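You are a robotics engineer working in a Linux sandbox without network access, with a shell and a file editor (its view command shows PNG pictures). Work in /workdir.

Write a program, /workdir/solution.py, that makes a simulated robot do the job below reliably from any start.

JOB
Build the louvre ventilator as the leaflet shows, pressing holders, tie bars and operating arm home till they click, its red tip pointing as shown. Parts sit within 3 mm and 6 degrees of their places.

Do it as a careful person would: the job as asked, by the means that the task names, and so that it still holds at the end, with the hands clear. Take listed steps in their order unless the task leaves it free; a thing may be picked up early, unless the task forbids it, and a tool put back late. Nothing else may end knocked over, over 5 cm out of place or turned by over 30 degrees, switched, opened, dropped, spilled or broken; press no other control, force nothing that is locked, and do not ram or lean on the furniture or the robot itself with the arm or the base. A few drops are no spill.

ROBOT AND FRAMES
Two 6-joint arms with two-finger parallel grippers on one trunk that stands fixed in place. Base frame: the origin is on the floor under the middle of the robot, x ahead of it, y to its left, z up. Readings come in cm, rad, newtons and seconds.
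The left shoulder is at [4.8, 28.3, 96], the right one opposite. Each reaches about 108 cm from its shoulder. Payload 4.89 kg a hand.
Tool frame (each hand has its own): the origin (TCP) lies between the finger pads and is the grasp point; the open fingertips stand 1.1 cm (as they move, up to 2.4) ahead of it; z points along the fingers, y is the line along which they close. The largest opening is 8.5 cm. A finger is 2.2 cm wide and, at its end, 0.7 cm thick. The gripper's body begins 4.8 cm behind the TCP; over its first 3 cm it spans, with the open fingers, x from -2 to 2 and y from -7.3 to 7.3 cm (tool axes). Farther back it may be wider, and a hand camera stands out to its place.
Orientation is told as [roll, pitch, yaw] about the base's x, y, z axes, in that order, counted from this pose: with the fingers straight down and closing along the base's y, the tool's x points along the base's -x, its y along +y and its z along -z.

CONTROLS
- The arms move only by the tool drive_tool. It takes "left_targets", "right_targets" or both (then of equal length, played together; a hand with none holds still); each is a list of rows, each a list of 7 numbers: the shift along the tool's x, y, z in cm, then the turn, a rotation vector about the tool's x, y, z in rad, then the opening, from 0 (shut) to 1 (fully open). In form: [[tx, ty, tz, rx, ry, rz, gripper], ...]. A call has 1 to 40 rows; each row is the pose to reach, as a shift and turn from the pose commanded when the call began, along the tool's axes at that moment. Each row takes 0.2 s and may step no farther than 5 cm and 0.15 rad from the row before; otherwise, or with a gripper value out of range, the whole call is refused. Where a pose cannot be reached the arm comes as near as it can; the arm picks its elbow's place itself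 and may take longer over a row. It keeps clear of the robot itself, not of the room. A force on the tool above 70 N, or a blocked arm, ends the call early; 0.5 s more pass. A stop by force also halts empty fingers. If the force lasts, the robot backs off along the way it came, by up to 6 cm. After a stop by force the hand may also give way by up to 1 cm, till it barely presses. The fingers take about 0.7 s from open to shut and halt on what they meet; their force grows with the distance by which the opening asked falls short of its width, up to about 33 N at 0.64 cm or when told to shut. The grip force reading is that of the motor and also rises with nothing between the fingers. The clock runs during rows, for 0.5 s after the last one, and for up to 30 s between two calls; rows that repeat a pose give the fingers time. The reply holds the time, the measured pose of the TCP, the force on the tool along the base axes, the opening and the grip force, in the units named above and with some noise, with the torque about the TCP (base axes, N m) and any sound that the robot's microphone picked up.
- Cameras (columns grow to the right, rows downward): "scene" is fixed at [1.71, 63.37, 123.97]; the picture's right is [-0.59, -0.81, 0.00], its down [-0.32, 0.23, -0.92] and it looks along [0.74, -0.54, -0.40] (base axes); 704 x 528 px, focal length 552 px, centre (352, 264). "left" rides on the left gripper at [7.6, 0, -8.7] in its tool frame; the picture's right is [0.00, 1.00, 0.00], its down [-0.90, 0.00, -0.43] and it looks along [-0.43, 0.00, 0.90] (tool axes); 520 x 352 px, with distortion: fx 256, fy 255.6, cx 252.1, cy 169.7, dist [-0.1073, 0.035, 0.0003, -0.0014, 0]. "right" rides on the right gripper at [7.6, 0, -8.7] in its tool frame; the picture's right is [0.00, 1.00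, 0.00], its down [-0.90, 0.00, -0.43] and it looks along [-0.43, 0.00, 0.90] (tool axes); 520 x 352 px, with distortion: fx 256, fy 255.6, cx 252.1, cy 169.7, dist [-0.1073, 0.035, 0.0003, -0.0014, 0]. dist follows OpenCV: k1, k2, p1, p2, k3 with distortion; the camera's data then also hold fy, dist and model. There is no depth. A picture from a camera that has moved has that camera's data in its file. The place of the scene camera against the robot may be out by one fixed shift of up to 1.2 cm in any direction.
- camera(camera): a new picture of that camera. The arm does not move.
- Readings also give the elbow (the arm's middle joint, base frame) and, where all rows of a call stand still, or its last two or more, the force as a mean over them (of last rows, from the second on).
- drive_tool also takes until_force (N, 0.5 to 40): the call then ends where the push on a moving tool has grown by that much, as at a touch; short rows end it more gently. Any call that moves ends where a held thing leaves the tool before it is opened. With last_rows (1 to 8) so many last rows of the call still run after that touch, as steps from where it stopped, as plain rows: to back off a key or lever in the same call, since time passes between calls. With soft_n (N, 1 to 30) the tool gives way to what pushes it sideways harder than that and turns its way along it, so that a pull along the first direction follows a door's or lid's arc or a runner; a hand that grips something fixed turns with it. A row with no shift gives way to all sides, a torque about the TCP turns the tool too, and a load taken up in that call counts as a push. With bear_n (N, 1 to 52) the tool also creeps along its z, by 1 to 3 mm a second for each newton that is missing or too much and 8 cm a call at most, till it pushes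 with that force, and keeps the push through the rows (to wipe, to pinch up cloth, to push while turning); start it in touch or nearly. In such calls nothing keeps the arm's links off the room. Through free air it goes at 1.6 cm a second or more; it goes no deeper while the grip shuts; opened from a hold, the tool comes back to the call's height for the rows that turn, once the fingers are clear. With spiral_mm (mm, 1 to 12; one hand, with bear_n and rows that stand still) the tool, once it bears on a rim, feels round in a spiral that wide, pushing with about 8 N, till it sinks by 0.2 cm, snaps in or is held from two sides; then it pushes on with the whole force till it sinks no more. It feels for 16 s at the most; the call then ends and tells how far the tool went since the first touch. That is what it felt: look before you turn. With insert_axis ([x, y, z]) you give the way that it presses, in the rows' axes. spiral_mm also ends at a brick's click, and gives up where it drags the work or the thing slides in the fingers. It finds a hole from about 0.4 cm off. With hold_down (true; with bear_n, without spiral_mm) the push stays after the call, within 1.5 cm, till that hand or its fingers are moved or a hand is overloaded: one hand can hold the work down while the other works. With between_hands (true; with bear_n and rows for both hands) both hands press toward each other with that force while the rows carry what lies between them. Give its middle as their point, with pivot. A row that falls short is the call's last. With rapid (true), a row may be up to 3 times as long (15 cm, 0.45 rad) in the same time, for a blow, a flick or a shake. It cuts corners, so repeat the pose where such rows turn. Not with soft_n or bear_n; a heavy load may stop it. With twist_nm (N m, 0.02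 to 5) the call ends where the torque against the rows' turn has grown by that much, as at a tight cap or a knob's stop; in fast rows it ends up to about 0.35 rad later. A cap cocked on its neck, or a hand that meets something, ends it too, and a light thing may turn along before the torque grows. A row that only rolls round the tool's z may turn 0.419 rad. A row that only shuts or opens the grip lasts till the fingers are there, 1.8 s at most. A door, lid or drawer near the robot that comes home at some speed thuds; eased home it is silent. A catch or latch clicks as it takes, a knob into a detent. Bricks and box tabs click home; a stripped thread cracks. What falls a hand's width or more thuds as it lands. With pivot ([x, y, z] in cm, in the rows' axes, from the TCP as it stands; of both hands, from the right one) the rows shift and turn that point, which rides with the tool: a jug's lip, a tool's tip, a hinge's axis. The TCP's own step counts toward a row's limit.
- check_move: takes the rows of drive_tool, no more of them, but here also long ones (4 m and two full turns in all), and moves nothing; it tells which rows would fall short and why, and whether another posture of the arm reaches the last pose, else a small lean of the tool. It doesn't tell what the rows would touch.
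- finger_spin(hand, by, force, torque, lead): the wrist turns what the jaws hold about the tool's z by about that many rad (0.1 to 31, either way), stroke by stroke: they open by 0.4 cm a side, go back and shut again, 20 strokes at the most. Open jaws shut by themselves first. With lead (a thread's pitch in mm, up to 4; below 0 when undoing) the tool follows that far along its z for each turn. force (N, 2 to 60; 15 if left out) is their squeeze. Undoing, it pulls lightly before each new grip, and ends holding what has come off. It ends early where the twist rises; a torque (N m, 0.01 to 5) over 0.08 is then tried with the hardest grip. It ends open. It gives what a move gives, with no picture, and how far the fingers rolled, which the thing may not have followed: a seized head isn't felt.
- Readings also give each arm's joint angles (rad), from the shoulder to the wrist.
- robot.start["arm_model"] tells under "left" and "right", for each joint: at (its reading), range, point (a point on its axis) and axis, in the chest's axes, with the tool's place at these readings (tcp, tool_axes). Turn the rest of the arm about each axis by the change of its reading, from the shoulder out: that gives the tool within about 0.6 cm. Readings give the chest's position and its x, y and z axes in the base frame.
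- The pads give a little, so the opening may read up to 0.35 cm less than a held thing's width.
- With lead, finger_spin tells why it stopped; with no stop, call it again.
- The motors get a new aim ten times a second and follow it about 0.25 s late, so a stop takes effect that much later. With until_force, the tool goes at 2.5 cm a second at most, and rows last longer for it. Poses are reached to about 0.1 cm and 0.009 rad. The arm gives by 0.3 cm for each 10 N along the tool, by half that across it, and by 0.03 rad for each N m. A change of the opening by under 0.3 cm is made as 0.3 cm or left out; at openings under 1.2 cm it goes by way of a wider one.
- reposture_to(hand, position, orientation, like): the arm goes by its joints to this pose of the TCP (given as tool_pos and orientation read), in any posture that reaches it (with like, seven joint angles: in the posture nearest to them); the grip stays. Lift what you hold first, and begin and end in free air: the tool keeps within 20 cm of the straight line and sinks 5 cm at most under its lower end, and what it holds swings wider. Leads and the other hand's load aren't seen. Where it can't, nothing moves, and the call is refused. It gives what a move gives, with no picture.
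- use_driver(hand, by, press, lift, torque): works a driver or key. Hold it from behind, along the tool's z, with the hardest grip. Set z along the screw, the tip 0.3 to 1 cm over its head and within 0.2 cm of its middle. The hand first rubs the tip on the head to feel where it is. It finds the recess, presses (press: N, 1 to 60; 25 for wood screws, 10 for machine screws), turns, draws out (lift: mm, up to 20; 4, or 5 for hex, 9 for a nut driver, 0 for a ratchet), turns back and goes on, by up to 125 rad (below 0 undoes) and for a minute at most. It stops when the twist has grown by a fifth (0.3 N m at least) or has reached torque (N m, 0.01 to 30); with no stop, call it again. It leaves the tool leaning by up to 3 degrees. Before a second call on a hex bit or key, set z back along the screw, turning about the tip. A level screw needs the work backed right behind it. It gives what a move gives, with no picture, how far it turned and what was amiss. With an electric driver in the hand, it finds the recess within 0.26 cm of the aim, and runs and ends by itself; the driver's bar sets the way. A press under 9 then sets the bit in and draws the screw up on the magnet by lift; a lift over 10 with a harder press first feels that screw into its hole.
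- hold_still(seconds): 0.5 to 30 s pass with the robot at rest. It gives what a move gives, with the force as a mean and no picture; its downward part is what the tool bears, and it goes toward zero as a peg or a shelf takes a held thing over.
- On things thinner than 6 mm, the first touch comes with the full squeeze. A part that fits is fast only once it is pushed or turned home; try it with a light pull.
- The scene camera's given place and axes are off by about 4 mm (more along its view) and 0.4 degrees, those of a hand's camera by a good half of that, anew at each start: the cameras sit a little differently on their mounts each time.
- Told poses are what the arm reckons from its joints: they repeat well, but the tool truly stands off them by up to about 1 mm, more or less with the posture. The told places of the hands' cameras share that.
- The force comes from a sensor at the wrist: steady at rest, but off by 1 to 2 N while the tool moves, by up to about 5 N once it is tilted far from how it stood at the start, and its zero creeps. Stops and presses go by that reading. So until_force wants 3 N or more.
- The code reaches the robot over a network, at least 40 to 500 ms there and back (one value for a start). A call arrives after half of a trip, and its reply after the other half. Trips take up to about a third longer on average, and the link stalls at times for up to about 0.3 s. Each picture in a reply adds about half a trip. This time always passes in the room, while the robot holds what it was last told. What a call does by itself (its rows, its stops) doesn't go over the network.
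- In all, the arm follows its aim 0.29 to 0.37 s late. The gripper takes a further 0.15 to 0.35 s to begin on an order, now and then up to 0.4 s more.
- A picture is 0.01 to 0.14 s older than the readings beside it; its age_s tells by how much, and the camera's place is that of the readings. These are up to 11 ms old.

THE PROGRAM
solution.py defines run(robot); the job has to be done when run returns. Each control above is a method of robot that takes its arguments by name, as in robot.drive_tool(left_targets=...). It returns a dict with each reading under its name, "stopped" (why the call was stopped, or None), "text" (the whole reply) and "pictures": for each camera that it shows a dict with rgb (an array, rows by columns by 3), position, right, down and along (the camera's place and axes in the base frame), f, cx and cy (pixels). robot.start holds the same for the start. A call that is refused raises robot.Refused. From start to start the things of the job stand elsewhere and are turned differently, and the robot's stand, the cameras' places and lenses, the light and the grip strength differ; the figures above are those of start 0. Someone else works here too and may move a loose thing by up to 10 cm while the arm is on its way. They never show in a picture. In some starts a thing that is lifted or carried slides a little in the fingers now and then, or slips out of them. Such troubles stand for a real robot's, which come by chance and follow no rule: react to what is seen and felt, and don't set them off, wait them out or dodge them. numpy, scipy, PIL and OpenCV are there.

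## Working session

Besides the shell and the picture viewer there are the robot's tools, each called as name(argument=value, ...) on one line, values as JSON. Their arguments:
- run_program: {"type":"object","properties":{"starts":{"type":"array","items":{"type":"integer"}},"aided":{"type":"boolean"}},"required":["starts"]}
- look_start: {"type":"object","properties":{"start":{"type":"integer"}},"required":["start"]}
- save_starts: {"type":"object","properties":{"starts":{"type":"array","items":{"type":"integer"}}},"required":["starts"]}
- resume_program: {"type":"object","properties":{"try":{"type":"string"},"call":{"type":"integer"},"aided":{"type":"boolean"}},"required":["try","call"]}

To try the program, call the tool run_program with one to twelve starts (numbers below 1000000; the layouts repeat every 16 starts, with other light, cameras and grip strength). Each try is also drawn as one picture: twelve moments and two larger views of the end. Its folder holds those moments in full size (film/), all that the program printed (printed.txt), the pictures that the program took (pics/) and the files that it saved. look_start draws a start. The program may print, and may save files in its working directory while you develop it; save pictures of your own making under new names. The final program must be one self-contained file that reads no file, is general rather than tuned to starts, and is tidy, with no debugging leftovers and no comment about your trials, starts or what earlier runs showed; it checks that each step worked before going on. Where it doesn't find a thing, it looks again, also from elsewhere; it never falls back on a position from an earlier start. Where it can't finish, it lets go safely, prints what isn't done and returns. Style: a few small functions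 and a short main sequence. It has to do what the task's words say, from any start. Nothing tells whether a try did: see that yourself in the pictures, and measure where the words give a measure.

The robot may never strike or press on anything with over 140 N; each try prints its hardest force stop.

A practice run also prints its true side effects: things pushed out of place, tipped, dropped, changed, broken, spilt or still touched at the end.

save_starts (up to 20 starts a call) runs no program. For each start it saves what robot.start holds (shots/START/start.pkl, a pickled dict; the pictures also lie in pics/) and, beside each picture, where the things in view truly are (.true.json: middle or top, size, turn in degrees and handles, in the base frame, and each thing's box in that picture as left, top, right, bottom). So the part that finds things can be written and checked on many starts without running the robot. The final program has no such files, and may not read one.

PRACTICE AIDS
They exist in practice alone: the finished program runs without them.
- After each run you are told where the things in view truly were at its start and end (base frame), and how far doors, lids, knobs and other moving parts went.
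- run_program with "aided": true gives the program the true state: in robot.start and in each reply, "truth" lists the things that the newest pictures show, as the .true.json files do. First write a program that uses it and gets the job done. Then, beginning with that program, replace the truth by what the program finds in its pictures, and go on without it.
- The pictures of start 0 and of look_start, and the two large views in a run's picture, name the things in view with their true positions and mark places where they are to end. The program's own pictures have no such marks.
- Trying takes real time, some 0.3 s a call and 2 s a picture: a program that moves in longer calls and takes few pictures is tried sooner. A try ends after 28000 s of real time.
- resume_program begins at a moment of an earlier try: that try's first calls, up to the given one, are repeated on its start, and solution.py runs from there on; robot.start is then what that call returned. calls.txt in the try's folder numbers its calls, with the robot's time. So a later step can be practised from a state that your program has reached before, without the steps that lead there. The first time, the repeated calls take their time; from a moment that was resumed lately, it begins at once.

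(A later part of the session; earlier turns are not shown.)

```bash
cd /workdir && wc -l src/*.py && cat src/1_shapes.py && cat dev/build.sh
```

```text
  210 src/1_shapes.py
  286 src/2_vision.py
  172 src/3_arms.py
  219 src/4_bench.py
  418 src/5_work.py
 1305 total
"""Builds the louvre ventilator: holders, slats, tie bars and operating arm, in the leaflet's order.

Every thing is a known set of boxes. It is found by matching the edges of those boxes to the
pictures of the hand cameras, and it is looked at again just before it is taken or fitted.
Lengths are in cm, angles in rad, forces in N; a pose is a 4 x 4 matrix in the base frame.
"""
import collections
import contextlib
import functools
import itertools

import cv2
import numpy as np
from numpy.linalg import inv, norm
from scipy import ndimage, optimize
from scipy.spatial.transform import Rotation

TABLE = 74.0
PITCH = 6.7          # from socket to socket along a row
ROW = 11.3           # from the middle of the frame to a row of sockets
FULL_OPENING = 8.5


# ---------------------------------------------------------------- poses

def pose(position=(0, 0, 0), turn=(0, 0, 0)):
    matrix = np.eye(4)
    matrix[:3, :3] = Rotation.from_rotvec(turn).as_matrix()
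    matrix[:3, 3] = position
    return matrix


def shift(x=0.0, y=0.0, z=0.0):
    return pose((x, y, z))


def roll(angle):
    return pose(turn=(angle, 0, 0))


def pitch(angle):
    return pose(turn=(0, angle, 0))


def yaw(angle):
    return pose(turn=(0, 0, angle))


def carry(matrix, points):
    return np.asarray(points, float) @ matrix[:3, :3].T + matrix[:3, 3]


def turn_of(matrix):
    return Rotation.from_matrix(matrix[:3, :3]).as_rotvec()


def unit(vectors):
    return vectors / (norm(vectors, axis=-1, keepdims=True) + 1e-12)


# ---------------------------------------------------------------- shapes

def box(half_x, half_y, bottom, top, x=0.0, y=0.0):
    return [(x - half_x, y - half_y, bottom), (x + half_x, y + half_y, top)]


def tube(outer, inner, bottom, top, x=0.0, y=0.0):
    """Four walls round an upright rectangular hole; outer and inner are half sizes."""
    thick, middle = np.subtract(outer, inner) / 2, np.add(outer, inner) / 2
    return [wall for side in (1, -1) for wall in (
        box(thick[0], outer[1], bottom, top, x + side * middle[0], y),
        box(inner[0], thick[1], bottom, top, x, y + side * middle[1]))]


class Shape:
    """A solid made of boxes, with points along its edges and on the faces that show its paint."""

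    def __init__(self, name, boxes, paints=(), holes=(), bevelled=box(0, 0, 0, 0)):
        self.name, self.paints = name, paints
        self.low, self.high = np.array(boxes, float).transpose(1, 0, 2)
        edges = [edge for corners in zip(self.low, self.high) for edge in self.box_edges(*corners)]
        points, tangents = (np.vstack(column) for column in zip(*edges))
        corner = self.is_corner(points, tangents) & ~((points > bevelled[0]) & (points < bevelled[1])).all(1)
        rims = [self.hole_edge(*hole) for hole in holes]
        self.points = np.vstack([points[corner]] + [rim[0] for rim in rims])
        self.tangents = np.vstack([tangents[corner]] + [rim[1] for rim in rims])

    @staticmethod
    def box_edges(low, high):
        for axis, *ends in itertools.product(range(3), (low, high), (low, high)):
            length = high[axis] - low[axis]
            count = int(3.5 * np.sqrt(length)) + 1
            points = np.empty((count, 3))
            points[:, axis] = low[axis] + length * (np.arange(count) + 0.8) / (count + 0.6)
            for other, end in zip(((axis + 1) % 3, (axis + 2) % 3), ends):
                points[:, other] = end[other]
            yield points, np.tile(np.eye(3)[axis], (count, 1))

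    @staticmethod
    def hole_edge(middle, radius):
        angles = np.linspace(0, 2 * np.pi, 12, endpoint=False)
        outward = np.c_[np.cos(angles), np.sin(angles), 0 * angles]
        return middle + radius * outward, np.cross((0, 0, 1), outward)

    def is_corner(self, points, tangents):
        """Tells true edges from seams: one or three of the four quarters round them are solid."""
        first, second = np.roll(tangents, 1, 1), np.roll(tangents, 2, 1)
        solid = sum(self.distances(points + 0.01 * (a * first + b * second)) == 0
                    for a, b in itertools.product((1, -1), repeat=2))
        return solid % 2 == 1

    def distances(self, points):
        beyond = np.maximum(self.low - points[:, None], points[:, None] - self.high)
        return norm(np.maximum(beyond, 0), axis=2).min(1)


SOCKETS = [(row * ROW, k * PITCH) for row in (1, -1) for k in (2, 1, 0, -1, -2)]
TAB = (-5.0, -18.0)

FRAME = Shape('frame', [
    *tube((14.27, 18.97), (12.92, 17.03), 0, 3.55),
    *(box(1.61, 17.03, 0, 0.3, x=side * 11.31) for side in (1, -1)),
    *(wall for place in SOCKETS for wall in tube((1.49, 1.11), (0.84, 0.48), 0.3, 2.2, *place)),
    box(0.6, 0.25, 3.55, 4.8, *TAB)], paints=[('dark', 0), ('dark', 1), ('dark', 2), ('dark', 3)])
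HOLDER = Shape('holder', [
    box(0.8, 0.45, 0, 1.6), box(1.1, 0.69, 1.6, 2.0), box(0.2, 0.25, 2.0, 9.9),
    box(1.1, 0.22, 2.0, 9.72, y=0.47), box(1.1, 0.22, 2.0, 9.72, y=-0.47), box(0.17, 0.17, 9.9, 10.9)],
    paints=[('grey', 3), ('grey', 4)], bevelled=box(1.2, 0.68, 9.2, 9.95))
SLAT = Shape('slat', [box(11.0, 0.2, 0, 7.6)], paints=[('green', 0)])
BAR = Shape('tie bar', [box(15.0, 0.7, 0, 1.0)], paints=[('grey', 0)],
            holes=[((k * PITCH, 0, z), 0.25) for k in range(-2, 3) for z in (0.0, 1.0)])
LEVER = Shape('operating arm', [
    box(1.65, 0.77, 0.08, 1.42, x=6.27), box(1.72, 0.42, 0.45, 1.22, x=2.9),
    *tube((1.18, 0.79), (0.66, 0.31), 0, 1.55)], paints=[('red', 0), ('dark', 1), ('dark', 3)])
BLOCK = Shape('block', [box(12.0, 4.2, 0, 2.1)], paints=[('brown', 0)])
RACK = Shape('rack', [box(0.9, 9.45, 0, 2.9, x=side * 7.0) for side in (1, -1)])

# The stand on which each kind of part can rest, and its seats there.
STANDS = {
    HOLDER: (BLOCK, [shift(5.0 * k, 2.3 * side, 0.5) for k in range(-2, 3) for side in (1, -1)]),
    SLAT: (RACK, [shift(0, 4.0 * k, 0.8) for k in range(-2, 3)]),
    BAR: (BLOCK, [shift(x, 0, 2.1) @ yaw(heading) for heading in (0, np.pi / 2) for x in (0, -7, 7)]),
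    LEVER: (BLOCK, [shift(x, 0, 2.1) @ yaw(k * np.pi / 4) @ shift(-2.7) for x in (0, -6, 6) for k in range(8)]),
}


def fingertip(opening):
    """How far the fingertips stand ahead of the TCP."""
    return np.sqrt(5.75 ** 2 - (opening / 2 - 0.57) ** 2) - 3.3


@functools.lru_cache(maxsize=None)
def gripper_shape(opening):
    tip, half = fingertip(opening), opening / 2
    fingers = [link for side in (1, -1) for link in (
        box(1.1, 0.37, tip - 3.75, tip, y=side * (half + 0.37)),
        box(0.8, 0.6, tip - 3.75, tip - 1.9, y=side * (half + 0.8)),
        box(1.4, 0.9, tip - 4.15, tip - 3.75, y=side * (half + 0.9)),
        box(1.4, 1.25, tip - 4.6, tip - 4.15, y=side * (half + 1.25)),
        box(1.95, 1.3 + 0.15 * half, tip - 5.6, tip - 4.6, y=side * (1.8 + 0.85 * half)),
        box(1.95, 1.85 + 0.14 * half, tip - 6.6, tip - 5.6, y=side * (2.35 + 0.59 * half)),
        box(1.95, 2.0 + half / 8, -9.5, tip - 6.6, y=side * (half * 0.125 + 4.3)))]
    return Shape('gripper', [*fingers, box(3.6, 3.9, -19.0, -7.0), box(2.0, 1.8, -11.5, -7.6, x=7.9)])


class Thing:
    """A shape somewhere in the room; it moves with its base (a thing or a hand), if it has one."""

    def __init__(self, shape, where, base=None):
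        self.shape = shape
        self.put(where, base)

    def put(self, where, base):
        self.base = base
        self.local = where if base is None else inv(base.pose) @ where

    @property
    def pose(self):
        return self.local if self.base is None else self.base.pose @ self.local

    @property
    def outline(self):
        return carry(self.pose, self.shape.points)

    @property
    def middle(self):
        return carry(self.pose, (self.shape.low.min(0) + self.shape.high.max(0)) / 2)

    def distance(self, points, limit):
        """The least distance from the points to this thing, or the limit if that is less."""
        points = carry(inv(self.pose), points)
        low, high = self.shape.low.min(0) - limit, self.shape.high.max(0) + limit
        points = points[((points > low) & (points < high)).all(1)]
        return min(limit, self.shape.distances(points).min()) if len(points) else limit

    def gap(self, other, limit):
        return min(self.distance(other.outline, limit), other.distance(self.outline, limit))

    def hides(self, points, eye, margin=-0.01):
        """Which of the points this thing, grown by the margin, hides from the eye."""
        back = inv(self.pose)
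        points = carry(back, points)
        sight = (carry(back, eye) - points + 1e-9)[:, None]
        first = (self.shape.low - margin - points[:, None]) / sight
        second = (self.shape.high + margin - points[:, None]) / sight
        enter, leave = np.minimum(first, second).max(2), np.maximum(first, second).min(2)
        before_lens = 1 - 2.5 / norm(sight, axis=2)
        return (np.minimum(leave, before_lens) > np.maximum(enter, 0)).any(1)


#!/bin/bash
# build.sh [dev [try call [stop]] | final]
cd /workdir; cat src/[0-9]_*.py > dev/core.py; cat dev/core.py dev/tail.py > dev/traced.py
[ "$1" = dev ] && cp dev/traced.py solution.py
[ -n "$2" ] && [ "$2" != - ] && sed -i "s/^_RESUME = None.*/_RESUME = ('$2', $3)/" solution.py
[ -n "$4" ] && sed -i "s/^_STOP = None.*/_STOP = $4/" solution.py
[ "$1" = final ] && cp dev/core.py solution.py
true
```

```bash
cd /workdir && cat src/2_vision.py
```

```text
# ---------------------------------------------------------------- vision

FINE = 0.25          # pixels between the samples across an edge
CELL = 0.35          # cm between the places that a search tries
WORK_AREA = (50.0, 122.0, -72.0, 66.0)

# Where each paint begins and is full, in log brightness, red-green and green-blue against the table.
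PAINTS = {'dark': (0, -0.45, -0.85), 'grey': (2, -0.03, -0.12), 'green': (1, -0.08, -0.16),
          'brown': (1, 0.02, 0.08), 'red': (1, 0.35, 0.7)}


class Picture:
    """One picture of a hand camera, with the grippers as they stood when it was taken."""

    def __init__(self, data, arm, grippers):
        self.arm, self.grippers = arm, grippers
        self.rgb = np.asarray(data['rgb'], np.float32)
        self.focal = np.array([data['f'], data.get('fy', data['f'])])
        self.centre = np.array([data['cx'], data['cy']])
        self.lens = np.array(data.get('dist', np.zeros(5)), float)
        axes = np.array([data['right'], data['down'], data['along']], float).T
        self.told = pose(data['position'], Rotation.from_matrix(axes).as_rotvec())
        self.channels = self.rgb @ np.float32([[0.33, 0.8, 0], [0.34, -0.8, 0.8], [0.33, 0, -0.8]])
        grain = np.median(norm(np.diff(self.channels, axis=1), axis=2))
        self.faint = max(2.5, 0.9 * grain)

    @property
    def pose(self):
        return self.told @ self.arm.mount

    def project(self, points, mount=None):
        camera = self.pose if mount is None else self.told @ mount
        seen = carry(inv(camera), points)
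        x, y = (np.clip(seen[..., k] / np.maximum(seen[..., 2], 0.5), -1.6, 1.6) for k in (0, 1))
        k1, k2, p1, p2, k3 = self.lens
        square = x * x + y * y
        radial = 1 + square * (k1 + square * (k2 + square * k3))
        return self.centre + self.focal * np.stack([
            x * radial + 2 * p1 * x * y + p2 * (square + 2 * x * x),
            y * radial + 2 * p2 * x * y + p1 * (square + 2 * y * y)], -1)

    def shows(self, points, things=()):
        """Which of the points lie in the picture, hidden neither by a gripper nor by the things."""
        pixels, eye = self.project(points), self.pose[:3, 3]
        shown = ((pixels > 4) & (pixels < np.array(self.rgb.shape[1::-1]) - 5)).all(1)
        shown &= (points - eye) @ self.pose[:3, 2] > 3
        for thing in (*self.grippers, *things):
            shown[shown] = ~thing.hides(points[shown], eye, 0.1 if thing in self.grippers else -0.01)
        return shown

    def edge_strength(self, pixels, normals, reach):
        """Offsets along each normal, and how clearly an edge peaks at each of them (0 to 1)."""
        offsets = FINE * np.arange(-round(reach / FINE) - 3, round(reach / FINE) + 4)
        lines = pixels[:, None] + offsets[:, None] * normals[:, None]
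        along = normals[:, None, ::-1] * (1, -1)
        values = sum(sample(self.channels, lines + k * along, cv2.INTER_CUBIC) for k in (-1, 0, 1)) / 3
        slope = norm(values[:, 4:] - values[:, :-4], axis=2)
        before, here, after = slope[:, :-2], slope[:, 1:-1], slope[:, 2:]
        peak = (here >= before) & (here > after)
        vertex = 0.5 * (before - after) / np.minimum(before - 2 * here + after, -1e-6)
        return offsets[3:-3] + FINE * vertex * peak, peak * here ** 2 / (here ** 2 + (2 * self.faint) ** 2)

    def tints(self):
        """Log brightness, red-green and green-blue of each pixel, less those of the table."""
        red, green, blue = np.log(cv2.GaussianBlur(self.rgb, (0, 0), 0.7) + 6).transpose(2, 0, 1)
        tints = np.dstack([(red + green + blue) / 3, red - green, green - blue])
        table = grid((62, 105, -55, 55), 1.5, TABLE).reshape(-1, 3)
        table = table[self.shows(table)]
        on_table = sample(tints, self.project(table)[None])[0] if len(table) > 50 else tints.reshape(-1, 3)
        return tints - np.median(on_table[on_table[:, 0] >= np.median(on_table[:, 0])], axis=0)

    def paint(self, name):
        channel, none, full = PAINTS[name]
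        amount = np.clip((self.tints[..., channel] - none) / (full - none), 0, 1)
        return amount if name in ('dark', 'red') else amount * (1 - self.paint('dark'))


def sample(image, pixels, method=cv2.INTER_LINEAR):
    return cv2.remap(image, pixels.astype(np.float32), None, method, borderMode=cv2.BORDER_REPLICATE)


def grid(area, step, height):
    x, y = np.meshgrid(np.arange(area[0], area[1], step), np.arange(area[2], area[3], step), indexing='ij')
    return np.dstack([x, y, np.full_like(x, height, float)])


class Fit:
    """The pose near a thing's present one at which its edges best match the pictures.

    spread tells how far it may be off along and about its own axes, or those of the pose axes
    (0: not at all); members are the things that move with it, scene those that may hide it.
    support (0 to 1) tells how well the edges match, count how many points on them are in view.
    """

    def __init__(self, thing, pictures, scene, spread, members=(), axes=None):
        self.start = thing.pose if axes is None else axes
        self.pose = thing.pose
        self.free = np.flatnonzero(spread)
        self.spread = np.array(spread, float)[self.free]
        self.values = np.zeros(len(self.free))
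        self.views = [view for view in (self.view(picture, [thing, *members], scene) for picture in pictures)
                      if len(view[1]) >= 6]
        self.count = sum(len(points) for _, points, _ in self.views)
        self.support = self.weakest = 0.0
        if self.count:
            self.pivot = np.vstack([points for _, points, _ in self.views]).mean(0) * (axes is None)
            outcomes = []
            for self.values in self.sweep():
                for reach in (2.5, 1.5, 1.0):
                    self.refine(reach)
                outcomes.append((self.support - 0.01 * norm(self.values / self.spread), self.values))
            self.values = max(outcomes, key=lambda outcome: outcome[0])[1]
            self.refine(1.0)
            self.pose = self.pose_at(self.values) @ inv(self.start) @ self.pose

    def view(self, picture, things, scene):
        """The edge points that the picture shows and their directions, in the axes of the fit."""
        points = np.vstack([thing.outline for thing in things])
        tangents = np.vstack([thing.shape.tangents @ thing.pose[:3, :3].T for thing in things])
        end_on = np.abs((unit(points - picture.pose[:3, 3]) * tangents).sum(1)) > 0.96
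        shown = picture.shows(points, {*things, *scene}) & ~end_on
        return picture, carry(inv(self.start), points[shown]), tangents[shown] @ self.start[:3, :3]

    def pose_at(self, values):
        full = np.zeros(6)
        full[self.free] = values
        return self.start @ pose(self.pivot + full[:3], full[3:]) @ pose(-self.pivot)

    def across_edges(self):
        """For each picture: the points' pixels, their normals, and their travel per free value."""
        here = self.pose_at(self.values)
        for picture, points, tangents in self.views:
            pixels = picture.project(carry(here, points))
            along = unit(picture.project(carry(here, points + 0.02 * tangents)) - pixels)
            normals = along[:, ::-1] * (1, -1)
            travel = [((picture.project(carry(self.pose_at(self.values + step), points)) - pixels) * normals).sum(1)
                      for step in 1e-4 * np.eye(len(self.free))]
            yield picture, pixels, normals, np.array(travel).T / 1e-4

    def sweep(self):
        """Values worth refining: the present ones, and the best on a grid of the three that tell most."""
        views = list(self.across_edges())
        travel = np.vstack([view[3] for view in views])
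        spans = np.percentile(np.abs(travel), 85, axis=0) * self.spread
        swept = np.argsort(-spans)[:3]
        steps = np.clip(np.ceil(spans[swept] / 0.9), 1, 14).astype(int)
        tries = np.array(list(itertools.product(*(np.linspace(-1, 1, 2 * n + 1) for n in steps))))
        reach = min(45, np.ceil(spans[swept].sum()) + 2)
        strength = np.vstack([picture.edge_strength(pixels, normals, reach)[1] for picture, pixels, normals, _ in views])
        some = np.random.default_rng(0).permutation(len(travel))[:600]
        width = max(1.3, 1.4 * (spans[swept] / steps).max()) / FINE
        hill = (np.arange(-int(width), int(width) + 1) / width) ** 2
        strength = ndimage.grey_dilation(strength[some], structure=-hill[None]).astype(np.float32)
        strength[:, [0, -1]] = strength.mean()
        moves = (tries * self.spread[swept] / FINE).astype(np.float32) @ travel[some][:, swept].T.astype(np.float32)
        columns = np.clip(moves + strength.shape[1] / 2, 0, strength.shape[1] - 1).astype(np.int16)
        scores = strength[np.arange(len(some)), columns].mean(1).reshape(2 * steps + 1)
        peaks = np.flatnonzero(scores == ndimage.maximum_filter(scores, 3))
        peaks = peaks[np.argsort(-scores.flat[peaks])[:4]]
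        starts = np.zeros((len(peaks) + 1, len(self.free)))
        starts[1:, swept] = tries[peaks] * self.spread[swept]
        return starts

    def refine(self, reach):
        """Pairs each point with the clearest edge within reach and solves for the free values."""
        self.matches, rows = [], []
        for (picture, pixels, normals, travel), view in zip(self.across_edges(), self.views):
            offsets, strength = picture.edge_strength(pixels, normals, 1.5 * reach)
            best = np.arange(len(pixels)), (strength * np.exp(-0.5 * (offsets / reach) ** 2)).argmax(1)
            self.matches.append((picture, view[1], pixels + offsets[best][:, None] * normals, normals, strength[best]))
            rows.append(np.c_[travel, offsets[best], strength[best]])
        travel, offsets, strength = np.split(np.vstack(rows), [-2, -1], axis=1)
        step, prior = np.zeros((len(self.free), 1)), np.diag(4 / self.spread ** 2)
        for _ in range(6):
            weighted = travel * strength / (1 + ((offsets - travel @ step) / (0.4 * reach)) ** 2)
            step = np.linalg.solve(weighted.T @ travel + prior, weighted.T @ offsets - prior @ self.values[:, None])
        self.values = self.values + step[:, 0]
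        matched = strength * np.exp(-0.5 * ((offsets - travel @ step) / 0.6) ** 2)
        telling = np.abs(travel) + 0.02 * np.abs(travel).mean(0) + 1e-9
        self.support = float(matched.mean())
        self.weakest = float(((matched * telling).sum(0) / telling.sum(0)).min())


def calibrate(arm, frame, pictures, scene):
    """Finds how the camera truly sits on the hand from its views of the frame; places the frame."""
    fits = [Fit(frame, [picture], scene, (1.2, 1.2, 0.4, 0.012, 0.012, 0.03)) for picture in pictures]
    matches = [fit.matches[0] for fit in fits if fit.count > 150 and fit.support > 0.3]

    def placed(values):
        return frame.pose @ pose((*values[:2], 0), (0, 0, values[2])), pose(values[3:6], values[6:])

    def misses(values):
        where, mount = placed(values)
        return np.concatenate([((picture.project(carry(where, points), mount) - pixels) * normals).sum(1) * strength
                               for picture, points, pixels, normals, strength in matches]
                              + [values[3:] / np.repeat((1.0, 0.02), 3)])

    if len(matches) < 3:
        return False
    where, arm.mount = placed(optimize.least_squares(misses, np.zeros(9), loss='cauchy', f_scale=0.4, x_scale='jac').x)
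    frame.put(where, None)
    return True


def plan_view(pictures, area, height, layer):
    """A layer of the pictures as seen from straight above at that height, averaged over them."""
    places = grid(area, CELL, height)
    total, weight = 0, 0.3
    for picture in pictures:
        few = places[::4, ::4]
        shown = picture.shows(few.reshape(-1, 3)).reshape(few.shape[:2])
        shown = ndimage.binary_erosion(shown, border_value=1).repeat(4, 0).repeat(4, 1)
        shown = shown[:places.shape[0], :places.shape[1]] * (45 / norm(places - picture.pose[:3, 3], axis=2)) ** 2
        total, weight = total + shown * layer(picture, picture.project(places)), weight + shown
    return total / weight


def edge_layer(picture, pixels):
    """Edges as complex numbers: twice the angle of their normal, and their clearness as size."""
    above = sample(cv2.GaussianBlur(picture.channels, (0, 0), 0.6), pixels)
    slope = (np.gradient(above, axis=0) + 1j * np.gradient(above, axis=1))
    edges = (slope ** 2).sum(2) / ((np.abs(slope) ** 2).sum(2) + (2.5 * picture.faint) ** 2)
    return ndimage.gaussian_filter(edges, 0.6)


def paint_map(pictures, area, height, name):
    """Where a paint shows at that height; wide stretches of grey are paper, not parts."""
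    amount = plan_view(pictures, area, height, lambda picture, pixels: sample(picture.paint(name), pixels))
    return amount - ndimage.grey_opening(ndimage.gaussian_filter(amount, 1), 11).clip(0, amount) * (name == 'grey')


def probes(things):
    """Places about the base frame's origin where the things show an edge or a paint from above."""
    edges, paints = {}, {}
    for thing in things:
        shape, outline = thing.shape, thing.outline
        tangents = np.abs(shape.tangents @ thing.pose[:3, :3].T)
        upper = ~thing.hides(outline + (0, 0, 0.05), thing.middle + (0, 0, 1e4), 0.02)
        upper &= tangents[:, :2].max(1) > 0.99
        for point, tangent in zip(outline[upper], tangents[upper]):
            edges.setdefault((round(2 * point[2]) / 2, -1 if tangent[0] > 0.5 else 1), []).append(point[:2])
        for paint, index in shape.paints:
            low, high = np.sort(carry(thing.pose, [shape.low[index], shape.high[index]]), axis=0)
            inset = np.minimum(0.5, 0.4 * (high - low))
            sides = np.linspace(low + inset, high - inset, 4)
            paints.setdefault((round(2 * high[2]) / 2, paint), []).extend(itertools.product(*sides.T[:2]))
    most = max(len(points) for points in edges.values())
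    return {key: points[::1 + most // 50] for key, points in edges.items() if len(points) > 0.2 * most}, {
        key: points[::1 + len(points) // 110 * 2] for key, points in paints.items()}


def summed(layer, places, heading):
    """For every cell, the sum of the layer over the places about it, turned by the heading."""
    cells = np.rint(np.array(places) @ yaw(heading)[:2, :2].T / CELL).astype(int)
    rim = np.abs(cells).max()
    padded, total = np.pad(layer.astype(np.float32), rim), np.zeros(layer.shape, np.float32)
    for row, column in cells + rim:
        total += padded[row:row + layer.shape[0], column:column + layer.shape[1]]
    return total


def search(thing, members, pictures, area, rest, count):
    """The likeliest poses in the area for the thing, lying on the table in its rest pose."""
    before = thing.pose, thing.base
    thing.put(shift(z=TABLE) @ rest, None)
    edges, paints = probes([thing, *members])
    radius = norm(np.vstack([part.outline for part in (thing, *members)])[:, :2], axis=1).max()
    thing.put(*before)
    edge_maps = {height: plan_view(pictures, area, height, edge_layer) for height in {key[0] for key in edges}}
    paint_maps = {key: paint_map(pictures, area, *key) for key in paints}
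    whole_turn = thing.shape in (LEVER, HOLDER)
    headings = np.arange(0, np.pi * (1 + whole_turn), min(0.12, 0.55 / radius))
    best = chosen = 0
    for heading in headings:
        edge = sum(summed(sign * (edge_maps[height] * np.exp(-2j * heading)).real, places, heading)
                   for (height, sign), places in edges.items()) / sum(map(len, edges.values()))
        paint = [summed(paint_maps[key], places, heading) / len(places) for key, places in paints.items()]
        score = (0.1 + np.maximum(edge, 0)) * np.prod(paint, axis=0)
        best, chosen = np.maximum(best, score), np.where(score > best, heading, chosen)
    peaks = np.argwhere((best == ndimage.maximum_filter(best, 9)) & (best > 0.002))
    peaks = sorted(map(tuple, peaks), key=lambda cell: -best[cell])[:count]
    places = grid(area, CELL, TABLE)
    return [shift(*places[cell]) @ yaw(chosen[cell]) @ rest for cell in peaks]
```

```bash
cd /workdir && cat src/3_arms.py src/4_bench.py
```

```text
# ---------------------------------------------------------------- arms

DOWN = pitch(np.pi)                      # fingers straight down, camera on the robot's side
CAMERA = shift(7.6, 0, -8.7) @ pitch(-0.4453)
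REACH = 80.6                             # shoulder to wrist, a little short of the stretched arm
ROLL_LIMIT = 2.98
LINK_RADII = np.array([4.5, 7.5, 3.0, 5.5, 7.0, 7.0, 7.0, 6.0, 6.0, 6.0, 7.5, 7.5])
ABOVE_ALL = TABLE + 13.0                 # a little over the tallest part
SLACK = 1.15                             # how much wider than a part the fingers open to take it
EASE = 0.7                               # and to let it go


class Trouble(Exception):
    """A step did not work."""


class Moved(Trouble):
    """A thing is no longer where it was."""

    def __init__(self, thing, how='is not where it was'):
        super().__init__(f'the {thing.shape.name} {how}')
        self.thing = thing


def between(start, goal, fraction):
    step = inv(start) @ goal
    return start @ pose(fraction * step[:3, 3], fraction * turn_of(step))


def subdivided(start, poses, stride=4.0):
    """The way from start through the poses, in steps that one row may take."""
    way = []
    for goal in poses:
        step = inv(start) @ goal
        count = int(max(norm(step[:3, 3]) / stride, norm(turn_of(step)) / 0.125)) + 1
        way += [between(start, goal, k / count) for k in range(1, count + 1)]
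        start = goal
    return way


def sweep(start, goal, long_way):
    """Poses from start to goal that turn about the vertical, so that what is held stays upright."""
    relative = goal @ inv(start)
    *_, z, w = Rotation.from_matrix(relative[:3, :3]).as_quat(canonical=True)
    spin = 2 * np.arctan2(z, w)
    rest = turn_of(yaw(-spin) @ relative)
    spin -= long_way * np.copysign(2 * np.pi, spin)
    offset = goal[:3, 3] - start[:3, 3]
    count = int(max(norm(offset) / 3.6, (abs(spin) + norm(rest)) / 0.115)) + 1
    return [pose(start[:3, 3] + t * offset) @ yaw(t * spin) @ pose(turn=t * rest) @ pose(turn=turn_of(start))
            for t in np.linspace(0, 1, count + 1)]


class Arm:
    """One arm: its readings, what it can reach, and its plain moves."""

    def __init__(self, robot, name):
        self.robot, self.name = robot, name
        self.side = 1 if name == 'left' else -1
        self.shoulder = np.add(robot.start['chest position'], (6.0, 42.0 * self.side, 0.0))
        self.parking = shift(52, 52 * self.side, 106) @ DOWN
        self.mount = np.eye(4)
        self.opening = FULL_OPENING
        self.part, self.part_width, self.origin = None, 0.0, None
        self.clicks = 0
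        self.read(robot.start)

    def read(self, reply):
        turn = Rotation.from_euler('xyz', reply[f'{self.name}_orientation']).as_rotvec()
        self.pose = pose(reply[f'{self.name}_tool_pos'], turn) @ DOWN
        self.load = np.array([*reply[f'{self.name}_force'], *reply[f'{self.name}_moment']], float)
        self.width = reply[f'{self.name}_gripper_width']
        self.stopped = reply['stopped']
        self.clicks += any(line.startswith('heard') and ('snap' in line or 'click' in line)
                           for line in reply['text'].splitlines())

    def gripper(self, tool=None, opening=None):
        opening = np.clip(self.width if opening is None else opening, 0, FULL_OPENING)
        return Thing(gripper_shape(round(float(opening), 1)), self.pose if tool is None else tool)

    def posture(self, tool):
        """For a pose of the tool: the reach to spare, the last joint's angle, and points on the arm."""
        tip, ahead = tool[:3, 3], tool[:3, 2]
        third = tip - 24.2 * ahead
        flat = (third - self.shoulder)[:2]
        swing = np.arctan2(flat[1], flat[0]) + self.side * np.arcsin(13.4 / max(norm(flat), 14))
        across = np.array([-np.sin(swing), np.cos(swing), 0])
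        link = unit(np.cross(ahead, across))
        second = third - 10 * link
        first = second + 13.4 * self.side * across
        span, outward = norm(first - self.shoulder), unit(first - self.shoulder)
        along = (42.5 ** 2 - 39.2 ** 2 + span ** 2) / (2 * span)
        elbow = self.shoulder + along * outward + np.sqrt(max(42.5 ** 2 - along ** 2, 0)) * np.cross(outward, across)
        points = np.array([tip, tip - 6 * ahead, (tool @ CAMERA)[:3, 3], tip - 15 * ahead, third, second,
                           *np.linspace(first, elbow, 5), elbow - 13.8 * self.side * across])
        return REACH - span, np.arctan2(tool[:3, 1] @ link, -tool[:3, 0] @ link), points

    def spare(self, tool):
        """The reach to spare at a pose; below zero if the arm or its last joint cannot get there."""
        spare, angle, _ = self.posture(tool)
        return min(spare, 20 * (ROLL_LIMIT - abs(angle)), 40 * (0.9 - abs(tool[1, 2])))

    def within_reach(self, tool):
        """The pose, drawn level toward the shoulder as far as needed to reach it."""
        for _ in range(3):
            inward = unit((self.shoulder - tool[:3, 3]) * (1, 1, 0))
            tool = pose(inward * 1.1 * max(0, 0.3 - self.posture(tool)[0])) @ tool
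        return tool

    def gap(self, tool, other, other_tool=None):
        """The room between this arm, with its tool at that pose, and the other arm."""
        mine, theirs = self.posture(tool)[2], other.posture(other.pose if other_tool is None else other_tool)[2]
        return (norm(mine[:, None] - theirs, axis=2) - LINK_RADII[:, None] - LINK_RADII).min()

    def drive(self, poses, hold=2, stride=4.0, **options):
        """Moves the tool through the poses and stays for some rows; false if it was stopped."""
        way = subdivided(self.pose, poses, stride)
        way += way[-1:] * hold
        while way:
            steps = [inv(self.pose) @ goal for goal in way[:40]]
            steps = list(itertools.takewhile(lambda step: norm(turn_of(step)) < 1.5, steps))
            rows = [[*map(float, (*step[:3, 3], *turn_of(step))), self.opening / FULL_OPENING] for step in steps]
            try:
                self.read(self.robot.drive_tool(**{f'{self.name}_targets': rows}, **options))
            except self.robot.Refused as refusal:
                raise Trouble(f'a move of the {self.name} arm was refused: {refusal}')
            self.check_hold()
            if self.stopped:
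                return False
            way = subdivided(self.pose, way[len(steps):], stride + 0.5)
        return True

    def move(self, poses, **options):
        """A drive that nothing should stop."""
        if not self.drive(poses, **options):
            raise Trouble(f'the {self.name} arm was stopped: {self.stopped}')

    def settle(self, goal, points=((0, 0, 0),), tolerance=0.05, tries=4):
        """Moves to the goal, and again until the points (in the tool's axes) are as near as asked."""
        for _ in range(tries):
            self.move([goal])
            if norm((carry(self.pose, points) - carry(goal, points)) * (1, 1, 0.4), axis=1).max() < tolerance:
                return

    def check_hold(self):
        if self.part and (self.width < self.part_width - 0.25 or 'left the tool' in str(self.stopped)):
            part, self.part = self.part, None
            part.put(part.pose, None)
            raise Moved(part, 'has slipped out of the fingers')

    def set_opening(self, opening):
        self.opening = opening
        self.drive([self.pose])

    def rise(self, height):
        """Straight up as far as the arm reaches, then drawn in toward the shoulder."""
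        self.drive([self.within_reach(shift(z=z) @ self.pose) for z in np.linspace(0, height, 4)[1:]], stride=2.5)

    def withdraw(self, margin=0.5):
        """Takes the hand, and what it holds, up above all things."""
        lowest = min(thing.outline[:, 2].min() for thing in (self.gripper(), self.part) if thing)
        if lowest < ABOVE_ALL + margin:
            self.rise(ABOVE_ALL + margin - lowest)

    def release(self, where, base):
        """Opens the fingers a little, leaving the part there, and withdraws."""
        part, self.part = self.part, None
        part.put(where, base)
        self.set_opening(self.part_width + EASE)
        self.withdraw()


# ---------------------------------------------------------------- the bench

ON_TABLE = (0.8, 0.8, 0, 0, 0, 0.05)     # how far a thing may be off where it was last seen
# How well the edges of a thing must match for it to count as found.
SURE = {FRAME: 0.42, BLOCK: 0.42, RACK: 0.5, BAR: 0.58, LEVER: 0.52, HOLDER: 0.45, SLAT: 0.45}


def looking_at(point, distance, heading, tilt):
    """The pose of a tool whose camera, turned so and tilted so from straight down, looks at the point."""
    camera = pose(point) @ yaw(heading) @ pitch(-tilt) @ DOWN @ shift(z=-distance)
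    return camera @ inv(CAMERA)


def overlaps(thing, others):
    """Whether the thing stands in any of the others."""
    low, high = thing.shape.low, thing.shape.high
    core = (low + high) / 2 + np.linspace(-0.45, 0.45, 25)[:, None, None] * (high - low)
    return any(other.distance(carry(thing.pose, core.reshape(-1, 3)), 0.1) == 0 for other in others)


class Bench:
    """Both arms and everything known to be on the table."""

    def __init__(self, robot):
        self.robot = robot
        self.arms = [Arm(robot, 'left'), Arm(robot, 'right')]
        self.things = []
        self.missing = []
        self.frame = Thing(FRAME, np.eye(4))
        self.far_limit = np.inf

    def other(self, arm):
        return self.arms[arm is self.arms[0]]

    def members(self, thing):
        return [member for member in self.things if member.base is thing]

    def free_seats(self, shape):
        """Where on its stand there is room for such a part."""
        stand = next(thing for thing in self.things if thing.shape is STANDS[shape][0])
        seats = (Thing(shape, stand.pose @ seat, stand) for seat in STANDS[shape][1])
        return [seat for seat in seats if all(seat.gap(thing, 1) >= 1 for thing in self.things if thing is not stand)]

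    # moving

    def clearance(self, arm, tool, opening=None, things=None, limit=1.5):
        """The room between the arm at that pose, with what it holds, and the things and the table."""
        moving = [arm.gripper(tool, opening)]
        if arm.part:
            moving.append(Thing(arm.part.shape, tool @ arm.part.local))
        wrist = arm.posture(tool)[2][4:8]
        lowest = min(wrist[:, 2].min() - 7, *(thing.outline[:, 2].min() for thing in moving))
        room = min(limit, lowest - TABLE)
        if lowest < ABOVE_ALL + 0.2:
            for thing in self.things if things is None else things:
                if thing is not arm.part:
                    room = min(room, thing.distance(wrist, limit + 7) - 7, *(thing.gap(body, limit) for body in moving))
        return room

    def drawn_back(self, arm, tool):
        """The pose, drawn toward the robot so that it is in reach and keeps off the leaflet."""
        points = arm.gripper(tool).outline
        if arm.part:
            points = np.vstack([points, carry(tool @ arm.part.local, arm.part.shape.points)])
        excess = (points[:, 0] - self.far_limit - 0.3 * (points[:, 2] - ABOVE_ALL)).max()
        return arm.within_reach(shift(x=-max(0, excess)) @ tool)

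    def route(self, arm, goal):
        """Poses that lead to the goal clear of all things."""
        needed = min(0.8, self.clearance(arm, arm.pose) - 0.1, self.clearance(arm, goal) - 0.1)
        for lift, long_way in itertools.product((0, 4, 9, 15), (False, True)):
            middle = [self.drawn_back(arm, shift(z=lift) @ tool) for tool in sweep(arm.pose, goal, long_way)]
            way = subdivided(arm.pose, [*middle, goal])
            angles = np.array([arm.posture(tool)[1] for tool in (arm.pose, *way)])
            if np.abs(np.diff(angles)).max() < 1 and all(self.clearance(arm, tool) >= needed for tool in way):
                return way
        raise Trouble(f'no clear way for the {arm.name} arm')

    def travel(self, arm, goal):
        """Takes the tool to a pose above the things; the other arm first makes way if need be."""
        way, other = self.route(arm, arm.within_reach(goal)), self.other(arm)
        if min(arm.gap(tool, other) for tool in way) < 2.5:
            self.park(other)
        arm.move(way)

    def park(self, arm):
        arm.move(self.route(arm, arm.parking))

    # looking

    def picture(self, arm):
        data = self.robot.camera(camera=arm.name)['pictures'][arm.name]
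        return Picture(data, arm, [hand.gripper() for hand in self.arms])

    def picture_from(self, arm, tool):
        if not arm.part:
            arm.opening = FULL_OPENING
        self.travel(arm, tool)
        return self.picture(arm)

    def overview(self, back=0.0):
        """Pictures of the whole table from high up."""
        return [self.picture_from(arm, shift(x - back, y * arm.side, 110) @ DOWN) for arm in self.arms
                for x, y in ((60, 44), (80, 42), (78, 14), (60, 14))]

    def views_of(self, point, distance):
        """Pictures of a place from three sides, by the nearer of the free hands."""
        arm = min(self.arms, key=lambda arm: (bool(arm.part), norm(point - arm.shoulder)))
        views = [looking_at(carry(pose(point) @ yaw(heading), (4, 0, 0)), distance, heading, 0.4)
                 for heading in np.array((0.9, 0, -1.3)) * arm.side]
        return [self.picture_from(arm, self.drawn_back(arm, tool)) for tool in views]

    def locate(self, thing, pictures, area=WORK_AREA, rests=(np.eye(4),)):
        """Searches the area for a thing that lies on the table; true if it is there for certain."""
        members = self.members(thing)
        scene = [other for other in self.things if other is not thing and other not in members]
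        before, fits = (thing.pose, thing.base), []
        for rest in rests:
            candidates = search(thing, members, pictures, area, rest, 40)
            free = (where for where in candidates if not overlaps(Thing(thing.shape, where), scene))
            for where in itertools.islice(free, 6):
                thing.put(where, None)
                length = np.ptp(thing.outline, axis=0).max()
                spread = (0.8 + 1.7 * (thing.shape in (BAR, RACK)), 0.8, 0, 0, 0, 1.2 / length)
                fits.append(Fit(thing, pictures, scene, spread, members, axes=where @ inv(rest)))
        best = max(fits, key=lambda fit: fit.support * (fit.count > 40), default=None)
        found = best is not None and best.count > 40 and best.support > SURE[thing.shape]
        thing.put(*((best.pose, None) if found else before))
        if found and thing.shape is FRAME and thing.pose[0, 0] < 0:
            thing.put(thing.pose @ yaw(np.pi), None)
        if found and thing not in self.things:
            self.things.append(thing)
        return found

    def look_for(self, thing, pictures=(), near=None):
        """Finds a thing in the pictures, else in new ones from about where it was, else anywhere."""
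        if pictures and self.locate(thing, pictures):
            return
        if near is not None:
            half = 14 + np.ptp(thing.shape.points, axis=0).max() / 2
            area = (near[0] - half, near[0] + half, near[1] - half, near[1] + half)
            if self.locate(thing, self.views_of((*near[:2], TABLE + 3), 36), area):
                return
        if not any(self.locate(thing, self.overview(back)) for back in (0, 7)):
            raise Trouble(f'cannot find the {thing.shape.name}')

    def confirm(self, thing, pictures, spread=ON_TABLE, axes=None):
        """Corrects where a thing is; the pictures must show it about there."""
        fit = Fit(thing, pictures, self.things, spread, self.members(thing), axes)
        if fit.count < 25 or fit.weakest < SURE[thing.shape] - 0.12:
            raise Moved(thing)
        thing.put(fit.pose, thing.base)

    def check_frame(self, picture):
        """Corrects where the frame is for the hand that took the picture."""
        kept, turned = (Fit(self.frame, [picture], self.things, spread, self.members(self.frame))
                        for spread in ((0.3, 0.3, 0, 0, 0, 0), (1.0, 1.0, 0, 0, 0, 0.04)))
        fit = turned if turned.support > kept.support + 0.03 else kept
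        if fit.weakest < SURE[FRAME] - 0.06:
            raise Moved(self.frame)
        self.frame.put(fit.pose, None)
        return picture

    def placed_by_frame(self, picture):
        """The picture, with its camera's place corrected by the frame that it shows."""
        fit = Fit(self.frame, [picture], self.things, (0.3, 0.3, 0.15, 0.002, 0.002, 0.004), self.members(self.frame))
        if fit.count > 100 and fit.support > SURE[FRAME]:
            picture.told = self.frame.pose @ inv(fit.pose) @ picture.told
        return picture

    def look_at_work(self, arm, watched):
        own = self.check_frame(self.picture(arm))
        return [own, self.placed_by_frame(self.picture(self.other(arm)))] if watched else [own]

    def post_watcher(self, arm, part, tools):
        """Sets the other hand where it best sees the part from the side; false if there is no room."""
        watcher, options = self.other(arm), []
        hiding = [thing for thing in self.things if thing is not arm.part] + [part, arm.gripper(tools[-1])]
        for heading, tilt, distance in itertools.product(np.arange(0, 1.7, 0.4), (0.9, 1.1), (25, 30, 36, 44)):
            tool = self.drawn_back(watcher, looking_at(part.middle + (0, 0, 2.5), distance, arm.side * heading, tilt))
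            if watcher.spare(tool) > 0 and min(watcher.gap(tool, arm, at) for at in tools) > 3.5:
                hidden = np.any([thing.hides(part.outline, (tool @ CAMERA)[:3, 3]) for thing in hiding], axis=0)
                broadside = 1.5 - abs(tool[:3, 1] @ tools[-1][:3, 1])
                options.append(((~hidden).mean() * broadside ** 0.5 / distance ** 0.7, tool))
        watcher.opening = FULL_OPENING
        for _, tool in sorted(options, key=lambda option: -option[0]):
            if self.clearance(watcher, tool, FULL_OPENING) >= 1.2:
                way = self.route(watcher, tool)
                if min(watcher.gap(step, arm) for step in way) > 2:
                    return watcher.drive(way)
        return False

    def survey(self):
        """Finds the frame, calibrates both hand cameras on it, and finds all the parts."""
        for arm in self.arms:
            arm.rise(110 - arm.pose[2, 3])
        pictures = self.overview()
        self.look_for(self.frame, pictures)
        self.far_limit = self.frame.middle[0] + 19
        for arm in self.arms:
            self.calibrate_camera(arm)
        for shape in (HOLDER, SLAT):
            stand = Thing(STANDS[shape][0], np.eye(4))
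            self.things += [Thing(shape, seat, stand) for seat in STANDS[shape][1]]
            self.look_for(stand, pictures)
        for shape in (LEVER, BAR, BAR):
            self.look_for(Thing(shape, np.eye(4)), pictures)

    def calibrate_camera(self, arm):
        views = ((-3, 34, 0, 0.45), (-4, 30, -1.3, 0.45), (-6, 29, 0, 0.15), (-6, 29, 1.2, 0.45), (3, 31, 0, 0.9))
        for _ in range(3):
            pictures = [self.picture_from(arm, looking_at(self.frame.middle + (x, 0, 0), distance, heading * arm.side, tilt))
                        for x, distance, heading, tilt in views]
            if calibrate(arm, self.frame, pictures, self.things):
                return
            self.look_for(self.frame, pictures, self.frame.middle)
        raise Trouble(f'cannot calibrate the {arm.name} camera')
```

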